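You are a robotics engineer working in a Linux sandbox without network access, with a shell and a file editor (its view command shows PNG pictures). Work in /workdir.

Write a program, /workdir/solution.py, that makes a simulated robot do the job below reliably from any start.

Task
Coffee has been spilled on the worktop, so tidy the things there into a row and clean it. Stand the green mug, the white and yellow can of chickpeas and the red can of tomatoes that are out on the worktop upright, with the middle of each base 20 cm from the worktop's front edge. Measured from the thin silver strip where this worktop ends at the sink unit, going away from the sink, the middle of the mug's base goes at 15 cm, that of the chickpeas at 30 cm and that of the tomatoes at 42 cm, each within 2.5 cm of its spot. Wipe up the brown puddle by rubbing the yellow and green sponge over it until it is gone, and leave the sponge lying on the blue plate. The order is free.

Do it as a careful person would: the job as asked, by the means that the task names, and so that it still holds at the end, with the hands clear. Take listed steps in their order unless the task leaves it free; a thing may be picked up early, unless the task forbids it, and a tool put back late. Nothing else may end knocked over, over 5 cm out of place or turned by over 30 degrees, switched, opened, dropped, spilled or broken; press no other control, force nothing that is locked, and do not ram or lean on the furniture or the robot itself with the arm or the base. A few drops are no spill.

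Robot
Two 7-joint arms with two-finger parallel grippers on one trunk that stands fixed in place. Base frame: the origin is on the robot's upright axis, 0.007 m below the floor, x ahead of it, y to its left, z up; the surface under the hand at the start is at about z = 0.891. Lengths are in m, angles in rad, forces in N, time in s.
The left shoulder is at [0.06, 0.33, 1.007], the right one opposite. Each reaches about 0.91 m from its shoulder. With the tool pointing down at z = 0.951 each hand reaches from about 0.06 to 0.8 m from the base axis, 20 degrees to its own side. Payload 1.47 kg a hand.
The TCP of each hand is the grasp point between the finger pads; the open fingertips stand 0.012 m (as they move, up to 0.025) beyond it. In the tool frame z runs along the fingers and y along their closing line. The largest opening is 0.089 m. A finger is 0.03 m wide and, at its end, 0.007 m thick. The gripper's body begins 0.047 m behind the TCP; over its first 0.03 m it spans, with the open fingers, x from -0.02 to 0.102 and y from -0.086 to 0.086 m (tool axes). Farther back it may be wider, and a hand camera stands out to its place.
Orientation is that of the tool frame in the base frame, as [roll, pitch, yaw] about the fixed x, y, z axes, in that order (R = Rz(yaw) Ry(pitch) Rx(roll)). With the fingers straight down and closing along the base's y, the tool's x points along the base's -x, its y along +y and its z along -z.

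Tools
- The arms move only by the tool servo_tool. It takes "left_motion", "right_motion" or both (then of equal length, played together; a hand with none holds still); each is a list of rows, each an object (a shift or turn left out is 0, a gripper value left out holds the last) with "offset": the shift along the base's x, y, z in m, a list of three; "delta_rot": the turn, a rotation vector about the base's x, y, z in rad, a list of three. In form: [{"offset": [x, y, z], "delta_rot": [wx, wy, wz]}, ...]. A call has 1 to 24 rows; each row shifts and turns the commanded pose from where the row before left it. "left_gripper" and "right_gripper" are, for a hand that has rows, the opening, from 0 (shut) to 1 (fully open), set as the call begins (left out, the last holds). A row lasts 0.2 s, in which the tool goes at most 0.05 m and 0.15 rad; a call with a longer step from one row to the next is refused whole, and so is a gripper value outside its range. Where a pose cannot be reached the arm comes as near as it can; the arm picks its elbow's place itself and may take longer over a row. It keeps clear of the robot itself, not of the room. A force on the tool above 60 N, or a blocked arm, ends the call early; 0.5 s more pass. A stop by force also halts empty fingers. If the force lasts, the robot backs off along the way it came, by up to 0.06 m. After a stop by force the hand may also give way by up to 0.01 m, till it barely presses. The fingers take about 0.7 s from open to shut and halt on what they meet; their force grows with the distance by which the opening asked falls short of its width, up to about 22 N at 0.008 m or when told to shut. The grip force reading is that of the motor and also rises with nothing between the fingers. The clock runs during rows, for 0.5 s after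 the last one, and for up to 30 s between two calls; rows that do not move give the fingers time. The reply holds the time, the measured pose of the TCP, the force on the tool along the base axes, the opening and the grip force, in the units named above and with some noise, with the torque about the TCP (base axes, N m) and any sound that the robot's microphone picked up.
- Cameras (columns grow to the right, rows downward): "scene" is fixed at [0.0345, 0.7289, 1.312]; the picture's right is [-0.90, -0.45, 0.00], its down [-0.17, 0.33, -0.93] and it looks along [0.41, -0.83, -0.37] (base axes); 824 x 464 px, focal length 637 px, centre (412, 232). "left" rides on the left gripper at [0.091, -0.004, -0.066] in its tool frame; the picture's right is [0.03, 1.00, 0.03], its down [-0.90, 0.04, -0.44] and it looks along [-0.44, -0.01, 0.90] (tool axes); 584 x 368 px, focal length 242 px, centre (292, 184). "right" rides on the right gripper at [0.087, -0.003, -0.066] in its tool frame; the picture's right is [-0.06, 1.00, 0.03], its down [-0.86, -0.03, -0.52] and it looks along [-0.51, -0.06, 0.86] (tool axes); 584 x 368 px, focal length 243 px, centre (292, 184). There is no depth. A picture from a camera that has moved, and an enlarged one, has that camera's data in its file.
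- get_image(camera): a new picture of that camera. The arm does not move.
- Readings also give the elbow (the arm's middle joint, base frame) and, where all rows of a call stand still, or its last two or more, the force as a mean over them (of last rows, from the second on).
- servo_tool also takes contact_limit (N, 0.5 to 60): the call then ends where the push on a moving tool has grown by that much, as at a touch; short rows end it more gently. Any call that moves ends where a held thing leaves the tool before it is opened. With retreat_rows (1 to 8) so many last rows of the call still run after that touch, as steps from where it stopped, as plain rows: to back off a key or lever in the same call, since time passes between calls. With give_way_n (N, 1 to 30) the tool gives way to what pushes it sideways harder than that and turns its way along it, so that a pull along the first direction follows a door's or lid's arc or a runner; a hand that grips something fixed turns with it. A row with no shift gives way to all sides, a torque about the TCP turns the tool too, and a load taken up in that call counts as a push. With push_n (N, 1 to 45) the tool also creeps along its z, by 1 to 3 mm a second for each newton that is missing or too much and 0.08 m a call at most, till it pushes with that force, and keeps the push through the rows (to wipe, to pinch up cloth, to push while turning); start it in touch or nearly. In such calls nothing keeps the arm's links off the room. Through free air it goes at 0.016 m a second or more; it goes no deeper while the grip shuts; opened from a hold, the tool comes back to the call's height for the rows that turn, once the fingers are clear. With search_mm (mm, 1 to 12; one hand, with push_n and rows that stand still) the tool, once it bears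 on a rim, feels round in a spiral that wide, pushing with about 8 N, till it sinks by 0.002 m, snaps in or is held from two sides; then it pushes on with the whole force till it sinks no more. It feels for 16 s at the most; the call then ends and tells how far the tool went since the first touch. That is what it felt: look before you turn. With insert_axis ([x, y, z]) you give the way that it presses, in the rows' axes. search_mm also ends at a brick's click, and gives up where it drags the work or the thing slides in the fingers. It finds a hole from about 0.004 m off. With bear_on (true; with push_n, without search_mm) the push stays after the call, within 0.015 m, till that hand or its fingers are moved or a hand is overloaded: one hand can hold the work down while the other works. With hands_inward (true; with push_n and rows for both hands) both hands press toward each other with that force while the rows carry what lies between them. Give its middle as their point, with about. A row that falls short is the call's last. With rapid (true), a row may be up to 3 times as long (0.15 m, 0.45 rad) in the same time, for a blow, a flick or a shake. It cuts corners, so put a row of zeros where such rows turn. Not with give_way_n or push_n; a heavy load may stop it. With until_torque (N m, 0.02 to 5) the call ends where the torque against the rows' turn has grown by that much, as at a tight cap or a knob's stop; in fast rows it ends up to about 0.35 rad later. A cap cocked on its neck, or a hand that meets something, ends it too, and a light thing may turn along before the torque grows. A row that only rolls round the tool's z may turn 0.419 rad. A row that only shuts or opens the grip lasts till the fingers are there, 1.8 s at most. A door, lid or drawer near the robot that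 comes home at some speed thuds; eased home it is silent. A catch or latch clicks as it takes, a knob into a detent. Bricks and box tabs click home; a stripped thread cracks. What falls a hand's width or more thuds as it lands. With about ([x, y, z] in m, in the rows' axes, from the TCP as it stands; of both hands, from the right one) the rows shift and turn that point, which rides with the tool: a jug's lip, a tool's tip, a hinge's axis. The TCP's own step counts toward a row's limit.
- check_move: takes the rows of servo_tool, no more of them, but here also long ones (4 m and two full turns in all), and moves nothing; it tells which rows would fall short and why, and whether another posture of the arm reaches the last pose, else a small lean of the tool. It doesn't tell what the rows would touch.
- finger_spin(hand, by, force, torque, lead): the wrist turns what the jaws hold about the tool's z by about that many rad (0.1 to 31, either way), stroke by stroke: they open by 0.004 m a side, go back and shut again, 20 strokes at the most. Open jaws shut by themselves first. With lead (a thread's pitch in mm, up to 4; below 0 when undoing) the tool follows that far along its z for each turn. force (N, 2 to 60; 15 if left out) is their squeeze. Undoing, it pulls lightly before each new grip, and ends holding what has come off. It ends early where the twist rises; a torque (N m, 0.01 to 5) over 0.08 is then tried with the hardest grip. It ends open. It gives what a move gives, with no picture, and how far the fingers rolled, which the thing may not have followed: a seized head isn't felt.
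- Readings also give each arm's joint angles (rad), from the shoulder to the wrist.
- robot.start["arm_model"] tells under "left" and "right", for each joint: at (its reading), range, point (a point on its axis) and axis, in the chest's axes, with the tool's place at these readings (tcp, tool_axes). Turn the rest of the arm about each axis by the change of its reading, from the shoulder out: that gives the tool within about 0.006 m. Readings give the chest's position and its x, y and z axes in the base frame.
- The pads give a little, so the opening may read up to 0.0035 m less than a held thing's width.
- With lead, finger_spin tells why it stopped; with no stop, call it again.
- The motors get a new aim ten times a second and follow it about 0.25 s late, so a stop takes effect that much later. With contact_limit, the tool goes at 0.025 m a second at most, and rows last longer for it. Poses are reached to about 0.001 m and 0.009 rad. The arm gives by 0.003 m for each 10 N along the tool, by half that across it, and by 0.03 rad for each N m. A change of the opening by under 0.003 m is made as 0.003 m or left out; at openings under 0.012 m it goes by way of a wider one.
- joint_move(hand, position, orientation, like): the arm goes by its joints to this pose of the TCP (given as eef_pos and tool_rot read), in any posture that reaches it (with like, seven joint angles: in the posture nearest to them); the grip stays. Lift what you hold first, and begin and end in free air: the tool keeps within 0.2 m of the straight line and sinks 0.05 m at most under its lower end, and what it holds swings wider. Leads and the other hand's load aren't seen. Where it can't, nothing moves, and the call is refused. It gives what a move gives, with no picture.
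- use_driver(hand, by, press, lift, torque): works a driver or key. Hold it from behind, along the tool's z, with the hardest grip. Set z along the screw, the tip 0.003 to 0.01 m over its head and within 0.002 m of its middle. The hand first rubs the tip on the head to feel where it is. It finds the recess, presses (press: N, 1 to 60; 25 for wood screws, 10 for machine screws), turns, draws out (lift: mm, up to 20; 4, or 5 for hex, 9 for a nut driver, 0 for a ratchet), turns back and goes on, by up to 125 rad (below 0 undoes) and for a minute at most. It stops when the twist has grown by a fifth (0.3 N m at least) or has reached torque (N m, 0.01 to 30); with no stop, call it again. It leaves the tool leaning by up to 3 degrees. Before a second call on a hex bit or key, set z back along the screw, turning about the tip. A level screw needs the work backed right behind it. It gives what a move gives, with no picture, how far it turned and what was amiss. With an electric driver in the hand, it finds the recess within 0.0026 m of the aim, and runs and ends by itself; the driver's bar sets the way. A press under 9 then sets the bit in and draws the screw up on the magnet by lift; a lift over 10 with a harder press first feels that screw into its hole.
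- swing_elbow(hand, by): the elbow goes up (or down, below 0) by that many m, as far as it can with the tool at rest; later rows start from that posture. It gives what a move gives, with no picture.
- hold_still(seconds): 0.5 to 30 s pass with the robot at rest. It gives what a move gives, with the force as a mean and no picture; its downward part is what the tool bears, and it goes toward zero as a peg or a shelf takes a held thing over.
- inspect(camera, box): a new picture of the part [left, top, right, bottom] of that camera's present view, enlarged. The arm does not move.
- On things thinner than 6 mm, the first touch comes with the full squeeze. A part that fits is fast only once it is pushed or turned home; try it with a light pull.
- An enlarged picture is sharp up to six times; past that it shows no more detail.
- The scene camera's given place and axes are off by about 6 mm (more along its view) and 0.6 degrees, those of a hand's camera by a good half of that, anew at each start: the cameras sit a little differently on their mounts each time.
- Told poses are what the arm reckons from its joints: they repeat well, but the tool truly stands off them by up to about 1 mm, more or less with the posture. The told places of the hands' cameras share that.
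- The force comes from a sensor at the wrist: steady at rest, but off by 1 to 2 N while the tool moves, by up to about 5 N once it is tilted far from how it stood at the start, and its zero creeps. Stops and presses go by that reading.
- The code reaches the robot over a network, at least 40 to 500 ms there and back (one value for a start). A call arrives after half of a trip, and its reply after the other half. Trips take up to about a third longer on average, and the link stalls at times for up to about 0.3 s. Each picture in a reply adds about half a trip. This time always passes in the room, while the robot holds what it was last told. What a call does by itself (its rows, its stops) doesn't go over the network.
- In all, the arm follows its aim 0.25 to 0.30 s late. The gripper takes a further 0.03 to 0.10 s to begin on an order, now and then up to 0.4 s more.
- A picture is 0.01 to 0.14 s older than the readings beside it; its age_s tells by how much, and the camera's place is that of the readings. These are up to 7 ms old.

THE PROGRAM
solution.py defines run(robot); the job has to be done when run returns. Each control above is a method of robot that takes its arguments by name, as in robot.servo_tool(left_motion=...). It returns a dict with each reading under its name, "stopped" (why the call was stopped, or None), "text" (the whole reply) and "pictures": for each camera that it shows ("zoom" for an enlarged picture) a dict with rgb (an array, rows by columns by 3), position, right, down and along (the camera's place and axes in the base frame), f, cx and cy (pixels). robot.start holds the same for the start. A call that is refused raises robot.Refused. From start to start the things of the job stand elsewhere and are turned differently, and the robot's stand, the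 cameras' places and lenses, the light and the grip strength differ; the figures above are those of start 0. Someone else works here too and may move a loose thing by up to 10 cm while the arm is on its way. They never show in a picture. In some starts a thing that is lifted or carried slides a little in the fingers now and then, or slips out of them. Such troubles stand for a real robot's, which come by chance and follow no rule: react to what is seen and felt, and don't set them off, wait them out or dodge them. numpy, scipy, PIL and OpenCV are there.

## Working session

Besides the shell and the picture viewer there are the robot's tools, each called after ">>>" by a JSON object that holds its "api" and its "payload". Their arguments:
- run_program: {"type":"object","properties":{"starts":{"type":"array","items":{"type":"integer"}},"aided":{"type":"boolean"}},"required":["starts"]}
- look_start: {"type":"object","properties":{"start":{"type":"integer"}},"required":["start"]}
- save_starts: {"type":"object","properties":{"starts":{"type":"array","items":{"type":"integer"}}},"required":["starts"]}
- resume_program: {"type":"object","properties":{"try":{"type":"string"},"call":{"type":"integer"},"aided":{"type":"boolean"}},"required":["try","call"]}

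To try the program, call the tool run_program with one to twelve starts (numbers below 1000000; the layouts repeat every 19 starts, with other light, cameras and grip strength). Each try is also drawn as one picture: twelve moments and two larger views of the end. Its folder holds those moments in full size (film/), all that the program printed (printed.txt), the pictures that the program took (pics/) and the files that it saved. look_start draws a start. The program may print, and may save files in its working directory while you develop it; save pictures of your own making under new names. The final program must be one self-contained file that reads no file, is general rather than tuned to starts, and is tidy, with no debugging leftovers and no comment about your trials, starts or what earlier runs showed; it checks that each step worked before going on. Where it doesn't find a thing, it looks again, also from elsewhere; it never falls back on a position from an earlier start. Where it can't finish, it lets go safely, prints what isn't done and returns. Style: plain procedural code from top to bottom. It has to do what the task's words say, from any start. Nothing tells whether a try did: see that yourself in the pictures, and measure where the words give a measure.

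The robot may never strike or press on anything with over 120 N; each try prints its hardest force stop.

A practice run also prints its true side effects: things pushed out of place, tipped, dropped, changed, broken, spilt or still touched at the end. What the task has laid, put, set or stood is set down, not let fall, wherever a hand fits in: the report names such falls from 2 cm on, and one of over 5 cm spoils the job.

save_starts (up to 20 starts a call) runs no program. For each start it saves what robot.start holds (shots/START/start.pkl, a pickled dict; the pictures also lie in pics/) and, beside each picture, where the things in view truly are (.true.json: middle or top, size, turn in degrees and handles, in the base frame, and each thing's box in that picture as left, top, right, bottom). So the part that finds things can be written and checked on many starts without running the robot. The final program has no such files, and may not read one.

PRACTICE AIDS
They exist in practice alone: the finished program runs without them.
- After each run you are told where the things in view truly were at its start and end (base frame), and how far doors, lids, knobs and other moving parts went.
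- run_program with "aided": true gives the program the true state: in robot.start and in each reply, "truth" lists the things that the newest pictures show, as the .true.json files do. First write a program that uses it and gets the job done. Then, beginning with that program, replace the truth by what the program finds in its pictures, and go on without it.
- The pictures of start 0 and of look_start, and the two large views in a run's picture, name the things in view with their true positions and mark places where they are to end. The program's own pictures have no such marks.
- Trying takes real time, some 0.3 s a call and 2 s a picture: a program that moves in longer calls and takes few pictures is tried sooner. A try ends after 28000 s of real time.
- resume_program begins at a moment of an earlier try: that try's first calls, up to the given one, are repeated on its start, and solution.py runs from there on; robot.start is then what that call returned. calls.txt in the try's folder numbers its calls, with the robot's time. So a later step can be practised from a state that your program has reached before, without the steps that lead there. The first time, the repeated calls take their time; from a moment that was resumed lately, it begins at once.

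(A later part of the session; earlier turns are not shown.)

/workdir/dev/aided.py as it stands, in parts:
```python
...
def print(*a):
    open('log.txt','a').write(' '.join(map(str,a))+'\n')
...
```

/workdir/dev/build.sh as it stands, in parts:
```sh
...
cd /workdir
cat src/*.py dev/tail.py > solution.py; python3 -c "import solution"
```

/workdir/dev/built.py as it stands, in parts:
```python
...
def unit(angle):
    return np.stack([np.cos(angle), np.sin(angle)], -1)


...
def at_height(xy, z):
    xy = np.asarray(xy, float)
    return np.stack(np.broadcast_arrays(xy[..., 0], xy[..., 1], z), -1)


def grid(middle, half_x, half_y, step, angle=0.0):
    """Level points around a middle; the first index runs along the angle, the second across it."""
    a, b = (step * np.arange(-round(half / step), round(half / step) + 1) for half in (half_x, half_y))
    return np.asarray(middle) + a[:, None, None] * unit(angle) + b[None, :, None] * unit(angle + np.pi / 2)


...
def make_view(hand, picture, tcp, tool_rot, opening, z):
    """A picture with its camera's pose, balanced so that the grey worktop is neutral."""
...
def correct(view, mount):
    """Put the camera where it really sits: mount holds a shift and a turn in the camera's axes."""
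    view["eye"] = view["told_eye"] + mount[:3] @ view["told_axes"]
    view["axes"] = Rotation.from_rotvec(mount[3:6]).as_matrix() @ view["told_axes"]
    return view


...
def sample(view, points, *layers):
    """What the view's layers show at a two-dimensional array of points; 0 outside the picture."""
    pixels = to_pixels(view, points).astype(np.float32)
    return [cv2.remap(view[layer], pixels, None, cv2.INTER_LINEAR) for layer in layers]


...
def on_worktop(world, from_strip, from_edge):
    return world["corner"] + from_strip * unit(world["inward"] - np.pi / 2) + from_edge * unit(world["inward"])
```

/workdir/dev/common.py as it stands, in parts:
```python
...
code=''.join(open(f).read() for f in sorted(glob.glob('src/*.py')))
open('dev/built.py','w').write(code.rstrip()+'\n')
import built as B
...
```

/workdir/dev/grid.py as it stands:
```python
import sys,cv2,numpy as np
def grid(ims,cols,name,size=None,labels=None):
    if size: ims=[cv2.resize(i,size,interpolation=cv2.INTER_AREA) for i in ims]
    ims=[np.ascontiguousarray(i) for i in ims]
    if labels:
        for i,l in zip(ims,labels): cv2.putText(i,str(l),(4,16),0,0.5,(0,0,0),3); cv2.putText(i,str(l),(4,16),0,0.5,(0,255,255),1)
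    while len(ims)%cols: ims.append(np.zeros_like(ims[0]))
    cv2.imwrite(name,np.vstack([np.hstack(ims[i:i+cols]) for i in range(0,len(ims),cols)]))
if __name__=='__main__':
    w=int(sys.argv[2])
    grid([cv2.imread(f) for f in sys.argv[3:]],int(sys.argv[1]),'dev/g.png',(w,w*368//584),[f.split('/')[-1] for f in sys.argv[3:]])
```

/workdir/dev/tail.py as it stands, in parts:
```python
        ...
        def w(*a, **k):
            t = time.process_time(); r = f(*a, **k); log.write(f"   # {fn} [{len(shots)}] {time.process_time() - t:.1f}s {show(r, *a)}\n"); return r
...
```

>>> {"api": "run_program", "payload": {"starts": [7,15,6,11,12,14,17,8,20,21,22,24], "aided": true}}

```text
start 7: the program ran to its end; ended at 242 s after 147 calls; force stops 0; side effects: none; picture: runs/007_start7/film.png
truly, at the start (base frame, m): mug middle [0.518, 0.286, 0.954], turned -94.0 degrees; worktop end top [0.537, 0.125, 0.907], turned -94.0 degrees; can of chickpeas middle [0.497, 0.105, 0.959], turned 136.0 degrees; can of tomatoes middle [0.467, -0.011, 0.966], turned -94.0 degrees; sponge middle [0.423, -0.136, 0.923]; side plate middle [0.503, -0.381, 0.917], turned 89.0 degrees
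truly, at the end (base frame, m): mug middle [0.616, 0.205, 0.954], turned -94.0 degrees; worktop end top [0.537, 0.125, 0.907], turned -94.0 degrees; can of chickpeas middle [0.608, 0.073, 0.959], turned 136.0 degrees; can of tomatoes middle [0.598, -0.047, 0.966], turned -97.0 degrees; sponge middle [0.502, -0.381, 0.929]; side plate middle [0.503, -0.381, 0.917], turned 89.0 degrees; cheese bowl middle [0.753, -0.125, 0.94], turned -126.0 degrees; seasoning dish middle [0.748, 0.063, 0.93], turned -59.0 degrees; kitchen scale middle [0.802, 0.249, 0.916], turned -100.0 degrees
truly, parts that move: kitchen scale tare button slides from 0 (shut) to 2 (open) mm: -0 at the start, -0 to -0 on the way, -0 at the end; minus key slides from 0 (shut) to 2 (open) mm: -0 at the start, -0 to -0 on the way, -0 at the end; top drawer slides from 0 (shut) to 475 (open) mm: 0 at the start, 0 to 0 on the way, 0 at the end; plus key slides from 0 (shut) to 2 (open) mm: -0 at the start, -0 to -0 on the way, -0 at the end; top pan unit pan drawer slides from 0 (shut) to 475 (open) mm: 0 at the start, 0 to 0 on the way, 0 at the end; second drawer slides from 0 (shut) to 475 (open) mm: 0 at the start, 0 to 0 on the way, 0 at the end; middle pan unit pan drawer slides from 0 (shut) to 475 (open) mm: 0 at the start, 0 to 0 on the way, 0 at the end
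Done.

start 15: the program ran to its end; ended at 266 s after 148 calls; force stops 0; side effects: none; picture: runs/007_start15/film.png
truly, at the start (base frame, m): mug middle [0.499, 0.402, 0.953], turned -83.0 degrees; worktop end top [0.522, 0.246, 0.906], turned -83.0 degrees; can of chickpeas middle [0.477, 0.252, 0.961], turned 16.0 degrees; can of tomatoes middle [0.503, 0.125, 0.962], turned -69.0 degrees; sponge middle [0.483, -0.033, 0.922]; side plate middle [0.556, -0.272, 0.916], turned 106.0 degrees
truly, at the end (base frame, m): mug middle [0.584, 0.339, 0.953], turned -84.0 degrees; worktop end top [0.522, 0.246, 0.906], turned -83.0 degrees; can of chickpeas middle [0.602, 0.209, 0.961], turned 16.0 degrees; can of tomatoes middle [0.612, 0.083, 0.962], turned -69.0 degrees; sponge middle [0.558, -0.275, 0.928]; side plate middle [0.556, -0.272, 0.916], turned 106.0 degrees; cheese bowl middle [0.788, 0.026, 0.939], turned -73.0 degrees; seasoning dish middle [0.734, 0.212, 0.929], turned -88.0 degrees; kitchen scale middle [0.796, 0.377, 0.915], turned -87.0 degrees
truly, parts that move: kitchen scale tare button slides from 0 (shut) to 2 (open) mm: -0 at the start, -0 to -0 on the way, -0 at the end; top drawer slides from 0 (shut) to 475 (open) mm: 0 at the start, 0 to 0 on the way, 0 at the end; minus key slides from 0 (shut) to 2 (open) mm: -0 at the start, -0 to -0 on the way, -0 at the end; plus key slides from 0 (shut) to 2 (open) mm: -0 at the start, -0 to -0 on the way, -0 at the end; second drawer slides from 0 (shut) to 475 (open) mm: 0 at the start, 0 to 0 on the way, 0 at the end; top pan unit pan drawer slides from 0 (shut) to 475 (open) mm: 0 at the start, 0 to 0 on the way, 0 at the end; middle pan unit pan drawer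 slides from 0 (shut) to 475 (open) mm: 0 at the start, 0 to 0 on the way, 0 at the end
Done.

start 6: the program ran to its end; ended at 279 s after 149 calls; force stops 0; side effects: none; picture: runs/007_start6/film.png
truly, at the start (base frame, m): mug middle [0.446, 0.29, 0.932], turned -89.0 degrees; can of chickpeas middle [0.482, 0.155, 0.941], turned 137.0 degrees; can of tomatoes middle [0.453, 0.02, 0.938], turned 77.0 degrees; sponge middle [0.42, -0.134, 0.901]; side plate middle [0.476, -0.294, 0.895], turned -81.0 degrees; cheese bowl middle [0.71, -0.04, 0.918], turned -95.0 degrees; seasoning dish middle [0.68, 0.13, 0.908], turned -109.0 degrees; kitchen scale tare button middle [0.685, 0.282, 0.904], slid to -0.0 (shut 0.0, open 0.002)
truly, at the end (base frame, m): mug middle [0.571, 0.267, 0.932], turned -89.0 degrees; worktop end top [0.497, 0.183, 0.885], turned -89.0 degrees; can of chickpeas middle [0.577, 0.134, 0.941], turned 137.0 degrees; can of tomatoes middle [0.575, 0.007, 0.938], turned 77.0 degrees; sponge middle [0.478, -0.295, 0.907]; side plate middle [0.476, -0.294, 0.895], turned -81.0 degrees; kitchen scale tare button middle [0.685, 0.282, 0.904], slid to -0.0 (shut 0.0, open 0.002); cheese bowl middle [0.71, -0.04, 0.918], turned -95.0 degrees; seasoning dish middle [0.68, 0.13, 0.908], turned -109.0 degrees; kitchen scale middle [0.776, 0.325, 0.894], turned -98.0 degrees; tongs middle [0.743, -0.229, 0.9], turned -11.0 degrees
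truly, parts that move: kitchen scale tare button slides from 0 (shut) to 2 (open) mm: -0 at the start, -0 to -0 on the way, -0 at the end; minus key slides from 0 (shut) to 1 (open) mm: -0 at the start, -0 to -0 on the way, -0 at the end; top drawer slides from 0 (shut) to 466 (open) mm: 0 at the start, 0 to 0 on the way, 0 at the end; top pan unit pan drawer slides from 0 (shut) to 466 (open) mm: 0 at the start, 0 to 0 on the way, 0 at the end; second drawer slides from 0 (shut) to 466 (open) mm: 0 at the start, 0 to 0 on the way, 0 at the end; middle pan unit pan drawer slides from 0 (shut) to 466 (open) mm: 0 at the start, 0 to 0 on the way, 0 at the end
Done.

start 11: the program ran to its end; ended at 339 s after 203 calls; force stops 0; side effects: cheese bowl was pushed out of place; picture: runs/007_start11/film.png
truly, at the start (base frame, m): mug middle [0.371, 0.245, 0.926], turned -88.0 degrees; worktop end top [0.463, 0.114, 0.88], turned -88.0 degrees; can of chickpeas middle [0.376, 0.097, 0.935], turned 66.0 degrees; can of tomatoes middle [0.409, -0.025, 0.934], turned -88.0 degrees; sponge middle [0.417, -0.172, 0.895]; side plate middle [0.471, -0.369, 0.889], turned 68.0 degrees; cheese bowl middle [0.674, -0.111, 0.912], turned -80.0 degrees; kitchen scale tare button middle [0.652, 0.175, 0.898], slid to -0.0 (shut 0.0, open 0.002); seasoning dish middle [0.648, 0.068, 0.902], turned -114.0 degrees
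truly, at the end (base frame, m): mug middle [0.534, 0.201, 0.926], turned -88.0 degrees; worktop end top [0.463, 0.114, 0.88], turned -88.0 degrees; can of chickpeas middle [0.542, 0.067, 0.935], turned 71.0 degrees; can of tomatoes middle [0.545, -0.059, 0.934], turned -86.0 degrees; sponge middle [0.471, -0.366, 0.902]; side plate middle [0.471, -0.369, 0.889], turned 68.0 degrees; kitchen scale tare button middle [0.652, 0.175, 0.898], slid to -0.0 (shut 0.0, open 0.002); seasoning dish middle [0.648, 0.068, 0.902], turned -114.0 degrees; kitchen scale middle [0.713, 0.255, 0.888], turned -70.0 degrees; cheese bowl middle [0.795, -0.044, 0.912], turned -54.0 degrees
truly, parts that move: kitchen scale tare button slides from 0 (shut) to 2 (open) mm: -0 at the start, -0 to -0 on the way, -0 at the end; top drawer slides from 0 (shut) to 466 (open) mm: 0 at the start, 0 to 0 on the way, 0 at the end; top pan unit pan drawer slides from 0 (shut) to 466 (open) mm: 0 at the start, 0 to 0 on the way, 0 at the end; second drawer slides from 0 (shut) to 466 (open) mm: 0 at the start, 0 to 0 on the way, 0 at the end; minus key slides from 0 (shut) to 1 (open) mm: -0 at the start, -0 to -0 on the way, -0 at the end; middle pan unit pan drawer slides from 0 (shut) to 466 (open) mm: 0 at the start, 0 to 0 on the way, 0 at the end
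Looking again: the left hand was stopped on its way.
Looking again: the right hand was stopped on its way.
Done.

start 12: the program ran to its end; ended at 346 s after 199 calls; force stops 0; side effects: none; picture: runs/007_start12/film.png
truly, at the start (base frame, m): mug middle [0.449, 0.292, 0.932], turned -88.0 degrees; worktop end top [0.523, 0.145, 0.885], turned -88.0 degrees; can of chickpeas middle [0.473, 0.156, 0.935], turned -7.0 degrees; can of tomatoes middle [0.487, -0.01, 0.941], turned -154.0 degrees; sponge middle [0.467, -0.115, 0.901]; side plate middle [0.503, -0.371, 0.895], turned -71.0 degrees; cheese bowl middle [0.734, -0.141, 0.917], turned -92.0 degrees
truly, at the end (base frame, m): mug middle [0.592, 0.23, 0.932], turned -89.0 degrees; worktop end top [0.523, 0.145, 0.885], turned -88.0 degrees; can of chickpeas middle [0.599, 0.099, 0.935], turned -7.0 degrees; can of tomatoes middle [0.601, -0.027, 0.941], turned -154.0 degrees; sponge middle [0.502, -0.373, 0.907]; side plate middle [0.503, -0.371, 0.895], turned -71.0 degrees; seasoning dish middle [0.703, 0.044, 0.908], turned -121.0 degrees; cheese bowl middle [0.734, -0.141, 0.917], turned -92.0 degrees; kitchen scale tare button middle [0.748, 0.21, 0.904], slid to -0.0 (shut 0.0, open 0.002)
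truly, parts that move: kitchen scale tare button slides from 0 (shut) to 2 (open) mm: -0 at the start, -0 to -0 on the way, -0 at the end; top drawer slides from 0 (shut) to 467 (open) mm: 0 at the start, 0 to 0 on the way, 0 at the end; minus key slides from 0 (shut) to 1 (open) mm: -0 at the start, -0 to -0 on the way, -0 at the end; plus key slides from 0 (shut) to 1 (open) mm: -0 at the start, -0 to -0 on the way, -0 at the end
Done.

start 14: the program ran to its end; ended at 369 s after 195 calls; force stops 0; side effects: none; picture: runs/007_start14/film.png
truly, at the start (base frame, m): mug middle [0.464, 0.304, 0.938], turned -89.0 degrees; can of chickpeas middle [0.483, 0.088, 0.946], turned -55.0 degrees; can of tomatoes middle [0.461, -0.018, 0.941], turned -89.0 degrees; sponge middle [0.416, -0.121, 0.906]; side plate middle [0.471, -0.398, 0.9], turned 8.0 degrees
truly, at the end (base frame, m): mug middle [0.589, 0.213, 0.938], turned -88.0 degrees; worktop end top [0.517, 0.124, 0.89], turned -89.0 degrees; can of chickpeas middle [0.592, 0.079, 0.946], turned -55.0 degrees; can of tomatoes middle [0.594, -0.045, 0.941], turned -88.0 degrees; sponge middle [0.474, -0.399, 0.913]; side plate middle [0.471, -0.398, 0.9], turned 8.0 degrees; cheese bowl middle [0.768, -0.162, 0.923], turned -87.0 degrees; seasoning dish middle [0.745, 0.087, 0.913], turned -115.0 degrees
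truly, parts that move: kitchen scale tare button slides from 0 (shut) to 2 (open) mm: -0 at the start, -0 to -0 on the way, -0 at the end; top drawer slides from 0 (shut) to 475 (open) mm: 0 at the start, 0 to 0 on the way, 0 at the end; minus key slides from 0 (shut) to 2 (open) mm: -0 at the start, -0 to -0 on the way, -0 at the end; plus key slides from 0 (shut) to 2 (open) mm: -0 at the start, -0 to -0 on the way, -0 at the end; second drawer slides from 0 (shut) to 475 (open) mm: 0 at the start, 0 to 0 on the way, 0 at the end; top pan unit pan drawer slides from 0 (shut) to 475 (open) mm: 0 at the start, 0 to 0 on the way, 0 at the end; heat key slides from 0 (shut) to 2 (open) mm: -0 at the start, -0 to -0 on the way, -0 at the end
Done.

start 17: the program ran to its end; ended at 343 s after 168 calls; force stops 0; side effects: none; picture: runs/007_start17/film.png
truly, at the start (base frame, m): mug middle [0.466, 0.289, 0.951], turned -89.0 degrees; worktop end top [0.513, 0.19, 0.903], turned -89.0 degrees; can of chickpeas middle [0.477, 0.155, 0.956], turned 143.0 degrees; can of tomatoes middle [0.465, 0.023, 0.957], turned 99.0 degrees; sponge middle [0.453, -0.106, 0.92]; side plate middle [0.555, -0.304, 0.913], turned 86.0 degrees; cheese bowl middle [0.735, -0.117, 0.936], turned -113.0 degrees; kitchen scale tare button middle [0.711, 0.293, 0.922], slid to -0.0 (shut 0.0, open 0.002)
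truly, at the end (base frame, m): mug middle [0.582, 0.277, 0.951], turned -87.0 degrees; worktop end top [0.513, 0.19, 0.903], turned -89.0 degrees; can of chickpeas middle [0.587, 0.141, 0.956], turned 143.0 degrees; can of tomatoes middle [0.59, 0.022, 0.957], turned 99.0 degrees; sponge middle [0.557, -0.308, 0.926]; side plate middle [0.556, -0.305, 0.913], turned 86.0 degrees; kitchen scale tare button middle [0.711, 0.293, 0.922], slid to -0.0 (shut 0.0, open 0.002); cheese bowl middle [0.735, -0.117, 0.936], turned -113.0 degrees; seasoning dish middle [0.763, 0.15, 0.926], turned -84.0 degrees; kitchen scale middle [0.811, 0.312, 0.912], turned -112.0 degrees
truly, parts that move: kitchen scale tare button slides from 0 (shut) to 2 (open) mm: -0 at the start, -0 to -0 on the way, -0 at the end; minus key slides from 0 (shut) to 2 (open) mm: -0 at the start, -0 to -0 on the way, -0 at the end; top drawer slides from 0 (shut) to 475 (open) mm: 0 at the start, 0 to 0 on the way, 0 at the end
Looking again: the mug is no longer where it was.
Done.

start 8: the program ran to its end; ended at 291 s after 167 calls; force stops 0; side effects: none; picture: runs/007_start8/film.png
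truly, at the start (base frame, m): mug middle [0.461, 0.229, 0.926], turned -92.0 degrees; worktop end top [0.514, 0.082, 0.879], turned -92.0 degrees; can of chickpeas middle [0.458, 0.115, 0.933], turned 2.0 degrees; can of tomatoes middle [0.416, -0.038, 0.93], turned 165.0 degrees; sponge middle [0.436, -0.152, 0.895]; side plate middle [0.47, -0.42, 0.889], turned 89.0 degrees; kitchen scale tare button middle [0.674, 0.114, 0.898], slid to -0.0 (shut 0.0, open 0.002); top drawer middle [0.617, 0.029, 0.756], slid to 0.0 (shut 0.0, open 0.467); seasoning dish middle [0.726, -0.012, 0.902], turned -59.0 degrees; kitchen scale middle [0.759, 0.167, 0.888], turned -91.0 degrees
truly, at the end (base frame, m): mug middle [0.59, 0.163, 0.926], turned -92.0 degrees; worktop end top [0.514, 0.082, 0.879], turned -92.0 degrees; can of chickpeas middle [0.586, 0.026, 0.933], turned 2.0 degrees; can of tomatoes middle [0.585, -0.097, 0.93], turned 165.0 degrees; sponge middle [0.47, -0.42, 0.901]; side plate middle [0.47, -0.42, 0.889], turned 89.0 degrees; kitchen scale tare button middle [0.674, 0.114, 0.898], slid to -0.0 (shut 0.0, open 0.002); seasoning dish middle [0.726, -0.012, 0.902], turned -59.0 degrees; cheese bowl middle [0.759, -0.222, 0.911], turned -53.0 degrees; kitchen scale middle [0.759, 0.167, 0.888], turned -91.0 degrees
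truly, parts that move: kitchen scale tare button slides from 0 (shut) to 2 (open) mm: -0 at the start, -0 to -0 on the way, -0 at the end; top drawer slides from 0 (shut) to 467 (open) mm: 0 at the start, 0 to 0 on the way, 0 at the end
Looking again: the mug is no longer where it was.
Done.

start 20: the program ran to its end; ended at 263 s after 150 calls; force stops 0; side effects: none; picture: runs/007_start20/film.png
truly, at the start (base frame, m): mug middle [0.415, 0.298, 0.953], turned -90.0 degrees; can of chickpeas middle [0.416, 0.166, 0.959], turned -83.0 degrees; can of tomatoes middle [0.427, 0.065, 0.958], turned -171.0 degrees; sponge middle [0.407, -0.115, 0.922]; side plate middle [0.469, -0.338, 0.915], turned -94.0 degrees; cheese bowl middle [0.713, -0.077, 0.938], turned -65.0 degrees; seasoning dish middle [0.682, 0.066, 0.928], turned -96.0 degrees
truly, at the end (base frame, m): mug middle [0.575, 0.239, 0.953], turned -90.0 degrees; worktop end top [0.504, 0.156, 0.906], turned -90.0 degrees; can of chickpeas middle [0.575, 0.111, 0.959], turned -84.0 degrees; can of tomatoes middle [0.573, -0.016, 0.958], turned -170.0 degrees; sponge middle [0.469, -0.34, 0.928]; side plate middle [0.469, -0.338, 0.915], turned -94.0 degrees; cheese bowl middle [0.713, -0.077, 0.938], turned -65.0 degrees; seasoning dish middle [0.682, 0.066, 0.928], turned -96.0 degrees; kitchen scale middle [0.768, 0.251, 0.914], turned -53.0 degrees
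truly, parts that move: kitchen scale tare button slides from 0 (shut) to 2 (open) mm: -0 at the start, -0 to -0 on the way, -0 at the end; minus key slides from 0 (shut) to 2 (open) mm: -0 at the start, -0 to -0 on the way, -0 at the end; top drawer slides from 0 (shut) to 475 (open) mm: 0 at the start, 0 to 0 on the way, 0 at the end; top pan unit pan drawer slides from 0 (shut) to 475 (open) mm: 0 at the start, 0 to 0 on the way, 0 at the end; second drawer slides from 0 (shut) to 475 (open) mm: 0 at the start, 0 to 0 on the way, 0 at the end
Done.

start 21: the program ran to its end; ended at 320 s after 149 calls; force stops 0; side effects: none; picture: runs/007_start21/film.png
truly, at the start (base frame, m): mug middle [0.503, 0.27, 0.948], turned -87.0 degrees; worktop end top [0.513, 0.134, 0.901], turned -87.0 degrees; can of chickpeas middle [0.476, 0.144, 0.952], turned -177.0 degrees; can of tomatoes middle [0.494, 0.002, 0.954], turned 174.0 degrees; sponge middle [0.452, -0.156, 0.917]; side plate middle [0.508, -0.347, 0.911], turned -92.0 degrees
truly, at the end (base frame, m): mug middle [0.581, 0.225, 0.948], turned -87.0 degrees; worktop end top [0.513, 0.134, 0.901], turned -87.0 degrees; can of chickpeas middle [0.592, 0.092, 0.952], turned -177.0 degrees; can of tomatoes middle [0.595, -0.031, 0.954], turned 175.0 degrees; sponge middle [0.507, -0.349, 0.923]; side plate middle [0.509, -0.347, 0.911], turned -92.0 degrees; cheese bowl middle [0.751, -0.086, 0.934], turned -123.0 degrees; seasoning dish middle [0.717, 0.066, 0.924], turned -87.0 degrees; kitchen scale tare button middle [0.735, 0.176, 0.92], slid to -0.0 (shut 0.0, open 0.002); kitchen scale middle [0.789, 0.263, 0.91], turned -64.0 degrees; tongs middle [0.757, -0.253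, 0.916], turned 35.0 degrees
truly, parts that move: kitchen scale tare button slides from 0 (shut) to 2 (open) mm: -0 at the start, -0 to -0 on the way, -0 at the end; top drawer slides from 0 (shut) to 475 (open) mm: 0 at the start, 0 to 0 on the way, 0 at the end; second drawer slides from 0 (shut) to 475 (open) mm: 0 at the start, 0 to 0 on the way, 0 at the end; top pan unit pan drawer slides from 0 (shut) to 475 (open) mm: 0 at the start, 0 to 0 on the way, 0 at the end
Done.

start 22: the program ran to its end; ended at 249 s after 151 calls; force stops 0; side effects: none; picture: runs/007_start22/film.png
truly, at the start (base frame, m): mug middle [0.451, 0.291, 0.941], turned -91.0 degrees; can of chickpeas middle [0.446, 0.108, 0.952], turned -19.0 degrees; can of tomatoes middle [0.422, -0.024, 0.948], turned -61.0 degrees; sponge middle [0.395, -0.168, 0.91]; side plate middle [0.435, -0.369, 0.903], turned -100.0 degrees; kitchen scale tare button middle [0.664, 0.223, 0.913], slid to -0.0 (shut 0.0, open 0.002); seasoning dish middle [0.679, 0.074, 0.916], turned -135.0 degrees; tongs middle [0.705, -0.32, 0.908], turned -11.0 degrees; cheese bowl middle [0.736, -0.17, 0.926], turned -134.0 degrees
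truly, at the end (base frame, m): mug middle [0.544, 0.212, 0.941], turned -91.0 degrees; worktop end top [0.472, 0.127, 0.894], turned -91.0 degrees; can of chickpeas middle [0.546, 0.082, 0.952], turned -18.0 degrees; can of tomatoes middle [0.542, -0.043, 0.948], turned -61.0 degrees; sponge middle [0.437, -0.369, 0.916]; side plate middle [0.435, -0.369, 0.903], turned -100.0 degrees; kitchen scale tare button middle [0.664, 0.223, 0.913], slid to -0.0 (shut 0.0, open 0.002); seasoning dish middle [0.679, 0.074, 0.916], turned -135.0 degrees; cheese bowl middle [0.736, -0.17, 0.926], turned -134.0 degrees; kitchen scale middle [0.759, 0.261, 0.902], turned -101.0 degrees
truly, parts that move: kitchen scale tare button slides from 0 (shut) to 2 (open) mm: -0 at the start, -0 to -0 on the way, -0 at the end; minus key slides from 0 (shut) to 2 (open) mm: -0 at the start, -0 to -0 on the way, -0 at the end; top drawer slides from 0 (shut) to 475 (open) mm: 0 at the start, 0 to 0 on the way, 0 at the end; plus key slides from 0 (shut) to 2 (open) mm: -0 at the start, -0 to -0 on the way, -0 at the end; heat key slides from 0 (shut) to 2 (open) mm: -0 at the start, -0 to -0 on the way, -0 at the end; power key slides from 0 (shut) to 2 (open) mm: -0 at the start, -0 to -0 on the way, -0 at the end; top pan unit pan drawer slides from 0 (shut) to 475 (open) mm: 0 at the start, 0 to 0 on the way, 0 at the end; second drawer slides from 0 (shut) to 475 (open) mm: 0 at the start, 0 to 0 on the way, 0 at the end
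Done.

start 24: the program ran to its end; ended at 269 s after 165 calls; force stops 0; side effects: none; picture: runs/007_start24/film.png
truly, at the start (base frame, m): mug middle [0.388, 0.372, 0.957], turned -90.0 degrees; worktop end top [0.48, 0.186, 0.91], turned -90.0 degrees; can of chickpeas middle [0.42, 0.224, 0.968], turned 6.0 degrees; can of tomatoes middle [0.388, 0.077, 0.964], turned -175.0 degrees; sponge middle [0.41, -0.075, 0.926]; side plate middle [0.455, -0.3, 0.92], turned -99.0 degrees; kitchen scale tare button middle [0.667, 0.3, 0.929], slid to -0.0 (shut 0.0, open 0.002); seasoning dish middle [0.664, 0.087, 0.933], turned -126.0 degrees; minus key middle [0.701, -0.474, 0.971], slid to -0.0 (shut 0.0, open 0.002)
truly, at the end (base frame, m): mug middle [0.551, 0.27, 0.957], turned -92.0 degrees; worktop end top [0.48, 0.186, 0.91], turned -90.0 degrees; can of chickpeas middle [0.553, 0.142, 0.968], turned 6.0 degrees; can of tomatoes middle [0.552, 0.017, 0.964], turned -176.0 degrees; sponge middle [0.457, -0.303, 0.932]; side plate middle [0.455, -0.3, 0.92], turned -99.0 degrees; kitchen scale tare button middle [0.667, 0.3, 0.929], slid to -0.0 (shut 0.0, open 0.002); seasoning dish middle [0.664, 0.087, 0.933], turned -126.0 degrees; cheese bowl middle [0.693, -0.105, 0.943], turned -94.0 degrees; kitchen scale middle [0.758, 0.345, 0.919], turned -96.0 degrees; tongs middle [0.73, -0.213, 0.925], turned 17.0 degrees
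truly, parts that move: kitchen scale tare button slides from 0 (shut) to 2 (open) mm: -0 at the start, -0 to -0 on the way, -0 at the end; minus key slides from 0 (shut) to 2 (open) mm: -0 at the start, -0 to -0 on the way, -0 at the end; top drawer slides from 0 (shut) to 475 (open) mm: 0 at the start, 0 to 0 on the way, 0 at the end; plus key slides from 0 (shut) to 2 (open) mm: -0 at the start, -0 to -0 on the way, -0 at the end; heat key slides from 0 (shut) to 2 (open) mm: -0 at the start, -0 to -0 on the way, -0 at the end
Looking again: the mug is no longer where it was.
Done.
```

```bash
cd /workdir && python3 dev/score.py runs/007_*; grep -v '#' runs/007_start11/log.txt | cut -c1-190 | grep -n -i -E 'stopped|sponge|rub' ; grep plan_rub runs/007_start11/log.txt
```

```text
== runs/007_start11 t 338.8 | Looking again: the left hand was stopped on its way. Looking again: the right hand was stopped on its way. Done.
  stains [[None, 0.011, None]] found YYYYYYY cal (2557, 1776) dz 0.1 edge 0.56 strip 0.78
  z 0.4 s 0.980 corner [-2.4  1.1] end mug [-8.4  1.4] t0 chi [-5.2  4.8] t0 tom [0.9 3.4] t0 sp [0. 3.]
  tops -4.6 -6.3 -6.7 close m1.9 m5.0 c1.2 c4.0 c3.4 c4.7 t3.0 t4.3 t3.8 t4.0 s0.1 s1.1
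== runs/007_start12 t 344.8 | Done.
  stains [[None, 0.016, 0.013]] found YnYnYYY cal (1902, 1197) dz 0.3 edge 0.52 strip 0.67
  z -0.1 s 0.985 corner [-2.   2.5] end mug [-5.3  0.3] t0 chi [-5.2  2.4] t0 tom [ 0.8 -0. ] t0 sp [-1. -2.]
  tops -4.1 -6.2 -8.5 close m3.5 m6.7 c2.6 c5.5 t1.7 t1.8 s0.5 s0.2
== runs/007_start14 t 367.5 | Done.
  stains [[None, 0.005, 0.006]] found YnYnYYY cal (1642, 1749) dz 0.6 edge 0.42 strip 0.60
  z 0.7 s 1.000 corner [ 0.1 -0.1] end mug [-6.7  3.2] t0 chi [-3.7  4.2] t0 tom [0.3 4. ] t0 sp [ 3. -1.]
  tops -4.8 -4.0 -5.1 close m3.0 m4.7 c1.5 c2.5 t2.4 t2.6 s1.6 s2.2
== runs/007_start15 t 265.3 | Done.
  stains [[None, 0.007, 0.009]] found YYYYY cal (962, 1231) dz 0.7 edge 0.51 strip 0.59
  z -0.6 s 1.000 corner [-2.5  4.4] end mug [-3.7  3.2] t0 chi [-3.5  4.9] t0 tom [ 2.8 -0.5] t0 sp [ 2. -3.]
  tops -6.6 -4.0 -7.4 close m1.8 m2.8 c3.1 c3.7 t1.6 t3.2 s1.5 s2.4
== runs/007_start17 t 341.1 | Looking again: the mug is no longer where it was. Done.
  stains [[0.008, 0.008, 0.008]] found YYYYYY cal (1677, 1571) dz 0.3 edge 0.57 strip 0.79
  z 0.1 s 1.000 corner [ 0.  -1.3] end mug [-4.8 -0.2] t0 chi [0.3 3.1] t0 tom [-0.7  4.1] t0 sp [ 1. -3.]
  tops -4.8 -5.4 -3.9 close m2.0 m1.3 m3.9 c2.1 c2.6 t1.2 t1.4 s1.5 s1.9
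== runs/007_start20 t 262.3 | Done.
  stains [[0.005, 0.006, 0.005]] found YYYYY cal (1586, 1836) dz 0.3 edge 0.33 strip 0.69
  z -1.0 s 1.000 corner [-2.6  2.8] end mug [-2.  1.] t0 chi [-5.  1.] t0 tom [ 2. -1.] t0 sp [ 0. -2.]
  tops -1.9 -7.4 -7.8 close m1.5 m0.4 c1.6 c2.9 t3.7 t5.0 s2.0 s3.1
== runs/007_start21 t 318.3 | Done.
  stains [[None, 0.008, 0.007]] found YYYYY cal (1620, 1143) dz 0.4 edge 0.56 strip 0.76
  z 0.4 s 1.000 corner [0.2 0.7] end mug [-6.3  2.7] t0 chi [-3.9  6.7] t0 tom [-0.9  3.3] t0 sp [-2. -2.]
  tops -5.4 -5.3 -7.0 close m4.5 m6.2 c4.7 c4.5 t2.0 t2.1 s1.1 s0.9
== runs/007_start22 t 248.2 | Done.
  stains [[0.004, 0.006, 0.006]] found YYYYY cal (2181, 1757) dz 0.9 edge 0.50 strip 0.66
  z -0.7 s 1.000 corner [ 0.1 -1.6] end mug [-5.2  0.5] t0 chi [-6.3  4.8] t0 tom [-1.2  3. ] t0 sp [2. 0.]
  tops -4.9 -4.3 -8.5 close m2.6 m4.8 c6.2 c5.8 t2.0 t1.7 t2.2 s1.9 s2.6
== runs/007_start24 t 268.9 | Looking again: the mug is no longer where it was. Done.
  stains [[None, 0.006, 0.007]] found YYYYYY cal (1696, 1197) dz 0.7 edge 0.37 strip 0.45
  z 0.2 s 1.000 corner [-1.5  0.3] end mug [-3.   1.7] t0 chi [-6.  3.] t0 tom [-1.  2.] t0 sp [ 2. -3.]
  tops -3.6 -1.9 -8.3 close m1.2 m1.3 c5.0 c4.8 t0.5 t0.6 s0.3 s0.3
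== runs/007_start6 t 278.4 | Done.
  stains [[0.005, 0.006, 0.005]] found YYYYY cal (1740, 1576) dz 1.2 edge 0.47 strip 0.80
  z 0.6 s 0.980 corner [-2.8  5. ] end mug [-6.6  2.9] t0 chi [-4.5  6.6] t0 tom [2.4 2.4] t0 sp [ 2. -1.]
  tops -5.7 -7.4 -7.7 close m3.0 m5.4 c1.6 c5.6 t2.9 t3.0 s1.9 s3.2
== runs/007_start7 t 241.9 | Done.
  stains [[0.008, 0.008, 0.008]] found YYYYY cal (1444, 1445) dz 0.2 edge 0.70 strip 0.66
  z -0.2 s 1.000 corner [-1.7  3. ] end mug [-4.3  3.2] t0 chi [-3.1  4.5] t0 tom [-2.7  2.8] t0 sp [-1.  0.]
  tops -3.3 -4.0 -6.6 close m1.4 m3.4 c1.6 c2.3 t0.3 t0.2 s1.0 s2.5
== runs/007_start8 t 290.7 | Looking again: the mug is no longer where it was. Done.
  stains [[0.006, 0.007, 0.004]] found YYYYYY cal (1579, 1854) dz 2.0 edge 0.53 strip 0.75
  z -0.9 s 0.983 corner [-0.   0.4] end mug [-7.   0.9] t0 chi [-0.9  1.6] t0 tom [2.1 4.9] t0 sp [0. 0.]
  tops -7.4 -7.1 -6.1 close t1.4 t3.7 m3.0 m5.6 c1.6 c1.9 s1.2 s1.1
8:62.0 let_go/move_vertically l [0.5333, 0.2142, 0.9416] 1.69 F[0.0, 0.3, -1.9] w 0.0763 27.7 stopped in row 9 (left hand): TOUCH
18:102.1 carry/move l [0.4465, 0.0808, 0.975] 1.39 F[1.5, -0.3, -0.9] w 0.0744 0.6 stopped in row 9 (left hand): TOUCH
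29:140.7 let_go/move_vertically l [0.5393, 0.064, 0.957] 0.82 F[0.0, 0.3, -2.0] w 0.0732 27.7 stopped in row 9 (left hand): TOUCH
39:176.1 carry/move r [0.4558, -0.0328, 0.9734] -1.67 F[0.0, -0.1, 0.6] w 0.0704 0.3 stopped in row 6 (right hand): TOUCH
50:218.1 let_go/move_vertically r [0.5442, -0.0557, 0.9547] -1.49 F[-0.2, -0.1, -2.8] w 0.0698 27.9 stopped in row 9 (right hand): TOUCH
54:240.2 take_sponge/pick_up/move r [0.4186, -0.1686, 1.0395] -1.35 F[-0.2, -0.3, 0.0] w 0.0887 0.0 
55:246.9 take_sponge/pick_up/move r [0.4174, -0.1735, 0.9503] -1.35 F[-0.5, 0.1, 0.1] w 0.0887 0.1 
56:249.2 take_sponge/pick_up/move r [0.4164, -0.1731, 0.9467] -1.34 F[-0.1, 0.1, -0.2] w 0.0887 0.1 
57:251.9 take_sponge/pick_up r [0.4179, -0.1731, 0.9103] -1.35 F[-0.1, 0.1, 0.2] w 0.0887 0.0 
58:253.2 take_sponge/pick_up/set_grip r [0.4188, -0.1726, 0.913] -1.35 F[-0.3, -0.4, 3.3] w 0.0456 7.5 
59:255.1 rub_puddle/carry_sponge/carry/move_vertically r [0.418, -0.1729, 0.928] -1.35 F[0.3, 0.2, -0.7] w 0.0453 6.6 
60:261.2 rub_puddle/carry_sponge/carry/move r [0.5552, -0.1875, 0.9301] -1.77 F[-0.1, -0.1, -0.5] w 0.0453 6.3 
61:267.9 rub_puddle/carry_sponge/carry/move r [0.6889, -0.12, 0.9309] -2.19 F[-0.5, -0.3, -0.3] w 0.0453 6.3 
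62:270.1 rub_puddle/move_vertically r [0.6893, -0.1191, 0.9155] -2.19 F[-0.6, 0.3, 1.3] w 0.0453 6.6 stopped in row 8 (right hand): TOUCH
63:275.2 rub_puddle r [0.6902, -0.1193, 0.9107] -2.19 F[2.4, 0.3, 5.0] w 0.0456 7.7 
64:280.2 rub_puddle r [0.6906, -0.1194, 0.9102] -2.19 F[2.6, 0.1, 5.7] w 0.0456 7.8 
65:285.3 rub_puddle r [0.6906, -0.1192, 0.9103] -2.20 F[2.5, -0.5, 5.3] w 0.0456 7.7 
66:290.4 rub_puddle r [0.6903, -0.1195, 0.9099] -2.19 F[3.1, -0.2, 5.4] w 0.0456 7.9 
67:295.5 rub_puddle r [0.6907, -0.1193, 0.9099] -2.20 F[2.3, -0.5, 5.4] w 0.0456 7.8 
68:300.6 rub_puddle r [0.6905, -0.1194, 0.9101] -2.20 F[2.7, 0.3, 5.2] w 0.0456 7.7 
69:303.0 lay_sponge_on_plate/carry_sponge/carry/move_vertically r [0.6886, -0.1199, 0.9455] -2.20 F[0.0, 0.3, -0.2] w 0.0453 6.6 
70:313.3 lay_sponge_on_plate/carry_sponge/carry/move r [0.5299, -0.2995, 0.9476] -2.20 F[0.0, 0.2, -0.1] w 0.0453 6.6 
71:317.6 lay_sponge_on_plate/carry_sponge/carry/move r [0.4707, -0.3674, 0.9485] -2.19 F[-0.2, 0.2, 0.1] w 0.0453 6.6 
72:322.2 lay_sponge_on_plate/let_go/move_vertically r [0.4717, -0.3672, 0.92] -2.19 F[-0.4, -0.1, 1.6] w 0.0453 6.8 stopped in row 13 (right hand): TOUCH
73:323.5 lay_sponge_on_plate/let_go/set_grip r [0.4713, -0.3671, 0.9195] -2.19 F[-0.4, 0.2, 0.0] w 0.0887 0.1 
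74:326.4 lay_sponge_on_plate/let_go/move_vertically r [0.4702, -0.3668, 1.0401] -2.19 F[-0.5, -0.1, -0.2] w 0.0887 0.1 
   # plan_rubbing [52] 0.3s -2.19 [-0.0019 -0.0025]
   # plan_rubbing [54] 0.3s -2.19 [-0.0019 -0.0025]
```

View /workdir/runs/007_start11/film.png

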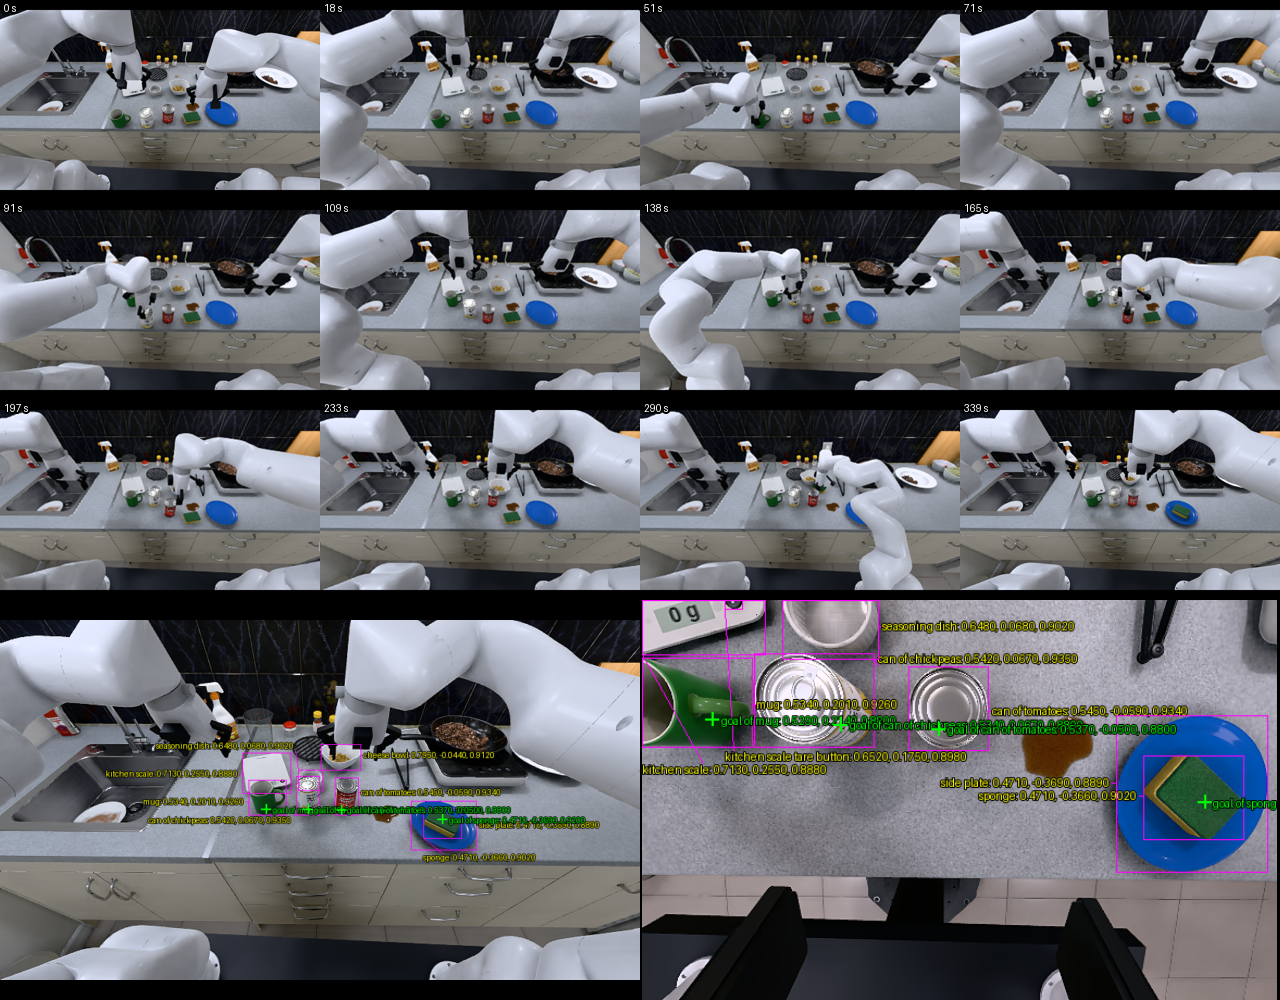

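```bash
cd /workdir && cat > dev/c2.py <<'EOF'
import pickle,glob,sys,time,copy,numpy as np,cv2
sys.path.insert(0,'dev')
from grid import grid as sheet
np.set_printoptions(precision=4,suppress=True,linewidth=200,legacy='1.25')
code=''.join(open(f).read() for f in sorted(glob.glob('src/*.py')))
open('dev/built.py','w').write(code.rstrip()+'\n')
import built as B
RUNS=[f for f in sorted(glob.glob('runs/*/shots.pkl')) if int(f[5:8])>=6]
NAMES={'mug':'mug','chickpeas':'can of chickpeas','tomatoes':'can of tomatoes','sponge':'sponge','plate':'side plate'}
def load(f):
    D=pickle.load(open(f,'rb'));D['id']=f.split('/')[1].replace('_start','_');T={}
    for s in D['shots']:
        T.update({t['name']:t for t in s['truth']});s['T']=dict(T)
    D['T']=T; D['w']=D['notes'][0][1]
    return D
def rgb(s): return cv2.imdecode(s['pic']['rgb'],cv2.IMREAD_UNCHANGED)
def view(D,i):
    s=D['shots'][i]; pic=dict(s['pic'],rgb=rgb(s))
    v=B.correct(B.make_view(s['hand'],pic,np.array(s['pos']),s['rot'],s['w'],D['w']['z']),D['w']['mounts'][s['hand']]); v['rgb']=pic['rgb']; return v
def true_xy(T,n):
    t=T[NAMES[n]];c=np.array(t['centre'][:2])
    if n=='mug': c=c-0.019*B.unit(np.radians(t['yaw']))
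    return c
def uv(w,xy): return np.stack([(xy-w['corner'])@B.unit(w['inward']-np.pi/2),(xy-w['corner'])@B.unit(w['inward'])],-1)
EOF
cat > dev/t_p.py <<'EOF'
from c2 import *
ims=[];lab=[]
for f in RUNS:
    D=load(f);w=D['w'];views=[view(D,i) for i in range(12)]
    xy=B.grid(B.on_worktop(w,0.55,0.24),0.26,0.25,0.002,w['inward'])
    P=B.at_height(xy,w['z'])
    S=[B.sample(v,P,'brown','clear','colour') for v in views]
    votes=sum(s[0] for s in S);seen=sum(s[1] for s in S)
    col=sum(s[2]*s[1][...,None] for s in S)/np.maximum(seen,1)[...,None]
    a=np.clip(col[::-1,::-1,::-1]*170,0,255).astype(np.uint8)
    b=np.repeat((255*votes/np.maximum(seen,2))[::-1,::-1,None],3,-1).astype(np.uint8)
    ims.append(np.hstack([a,b]));lab.append(D['id'])
    p=uv(w,w['puddle']); print(D['id'],len(p),p.min(0),p.max(0),'bowl',uv(w,np.array(D['T']['cheese bowl']['centre'][:2])),'dish',uv(w,np.array(D['T']['seasoning dish']['centre'][:2])))
sheet(ims,3,'dev/g.png',labels=lab)
EOF
python3 dev/t_p.py
```

```text
006_10 1100 [0.534 0.144] [0.614 0.216] bowl [0.534  0.3964] dish [0.3162 0.31  ]
006_18 1065 [0.536 0.144] [0.614 0.216] bowl [0.5145 0.3961] dish [0.3599 0.3428]
006_4 1140 [0.536 0.144] [0.618 0.218] bowl [0.5667 0.3228] dish [0.2919 0.3372]
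007_11 1288 [0.442 0.296] [0.526 0.38 ] bowl [0.4174 0.4523] dish [0.3003 0.3094]
007_12 1121 [0.524 0.138] [0.608 0.212] bowl [0.5389 0.3306] dish [0.3531 0.3046]
007_14 1074 [0.536 0.144] [0.614 0.216] bowl [0.544  0.3707] dish [0.2944 0.3545]
007_15 1116 [0.534 0.144] [0.614 0.216] bowl [0.4998 0.3675] dish [0.3089 0.3348]
007_17 1128 [0.534 0.144] [0.616 0.216] bowl [0.5635 0.3435] dish [0.2973 0.3783]
007_20 1061 [0.536 0.146] [0.614 0.216] bowl [0.4834 0.3394] dish [0.3406 0.3074]
007_21 1144 [0.534 0.142] [0.616 0.216] bowl [0.4845 0.3521] dish [0.3307 0.3272]
007_22 1137 [0.534 0.144] [0.614 0.218] bowl [0.546  0.3957] dish [0.3024 0.3367]
007_24 1125 [0.536 0.144] [0.616 0.218] bowl [0.543 0.342] dish [0.3509 0.3132]
007_6 1128 [0.52  0.134] [0.604 0.208] bowl [0.4721 0.335 ] dish [0.3019 0.3067]
007_7 1109 [0.534 0.144] [0.616 0.216] bowl [0.4851 0.3613] dish [0.2979 0.3427]
007_8 1040 [0.522 0.138] [0.604 0.21 ] bowl [0.5415 0.382 ] dish [0.3328 0.342 ]
```

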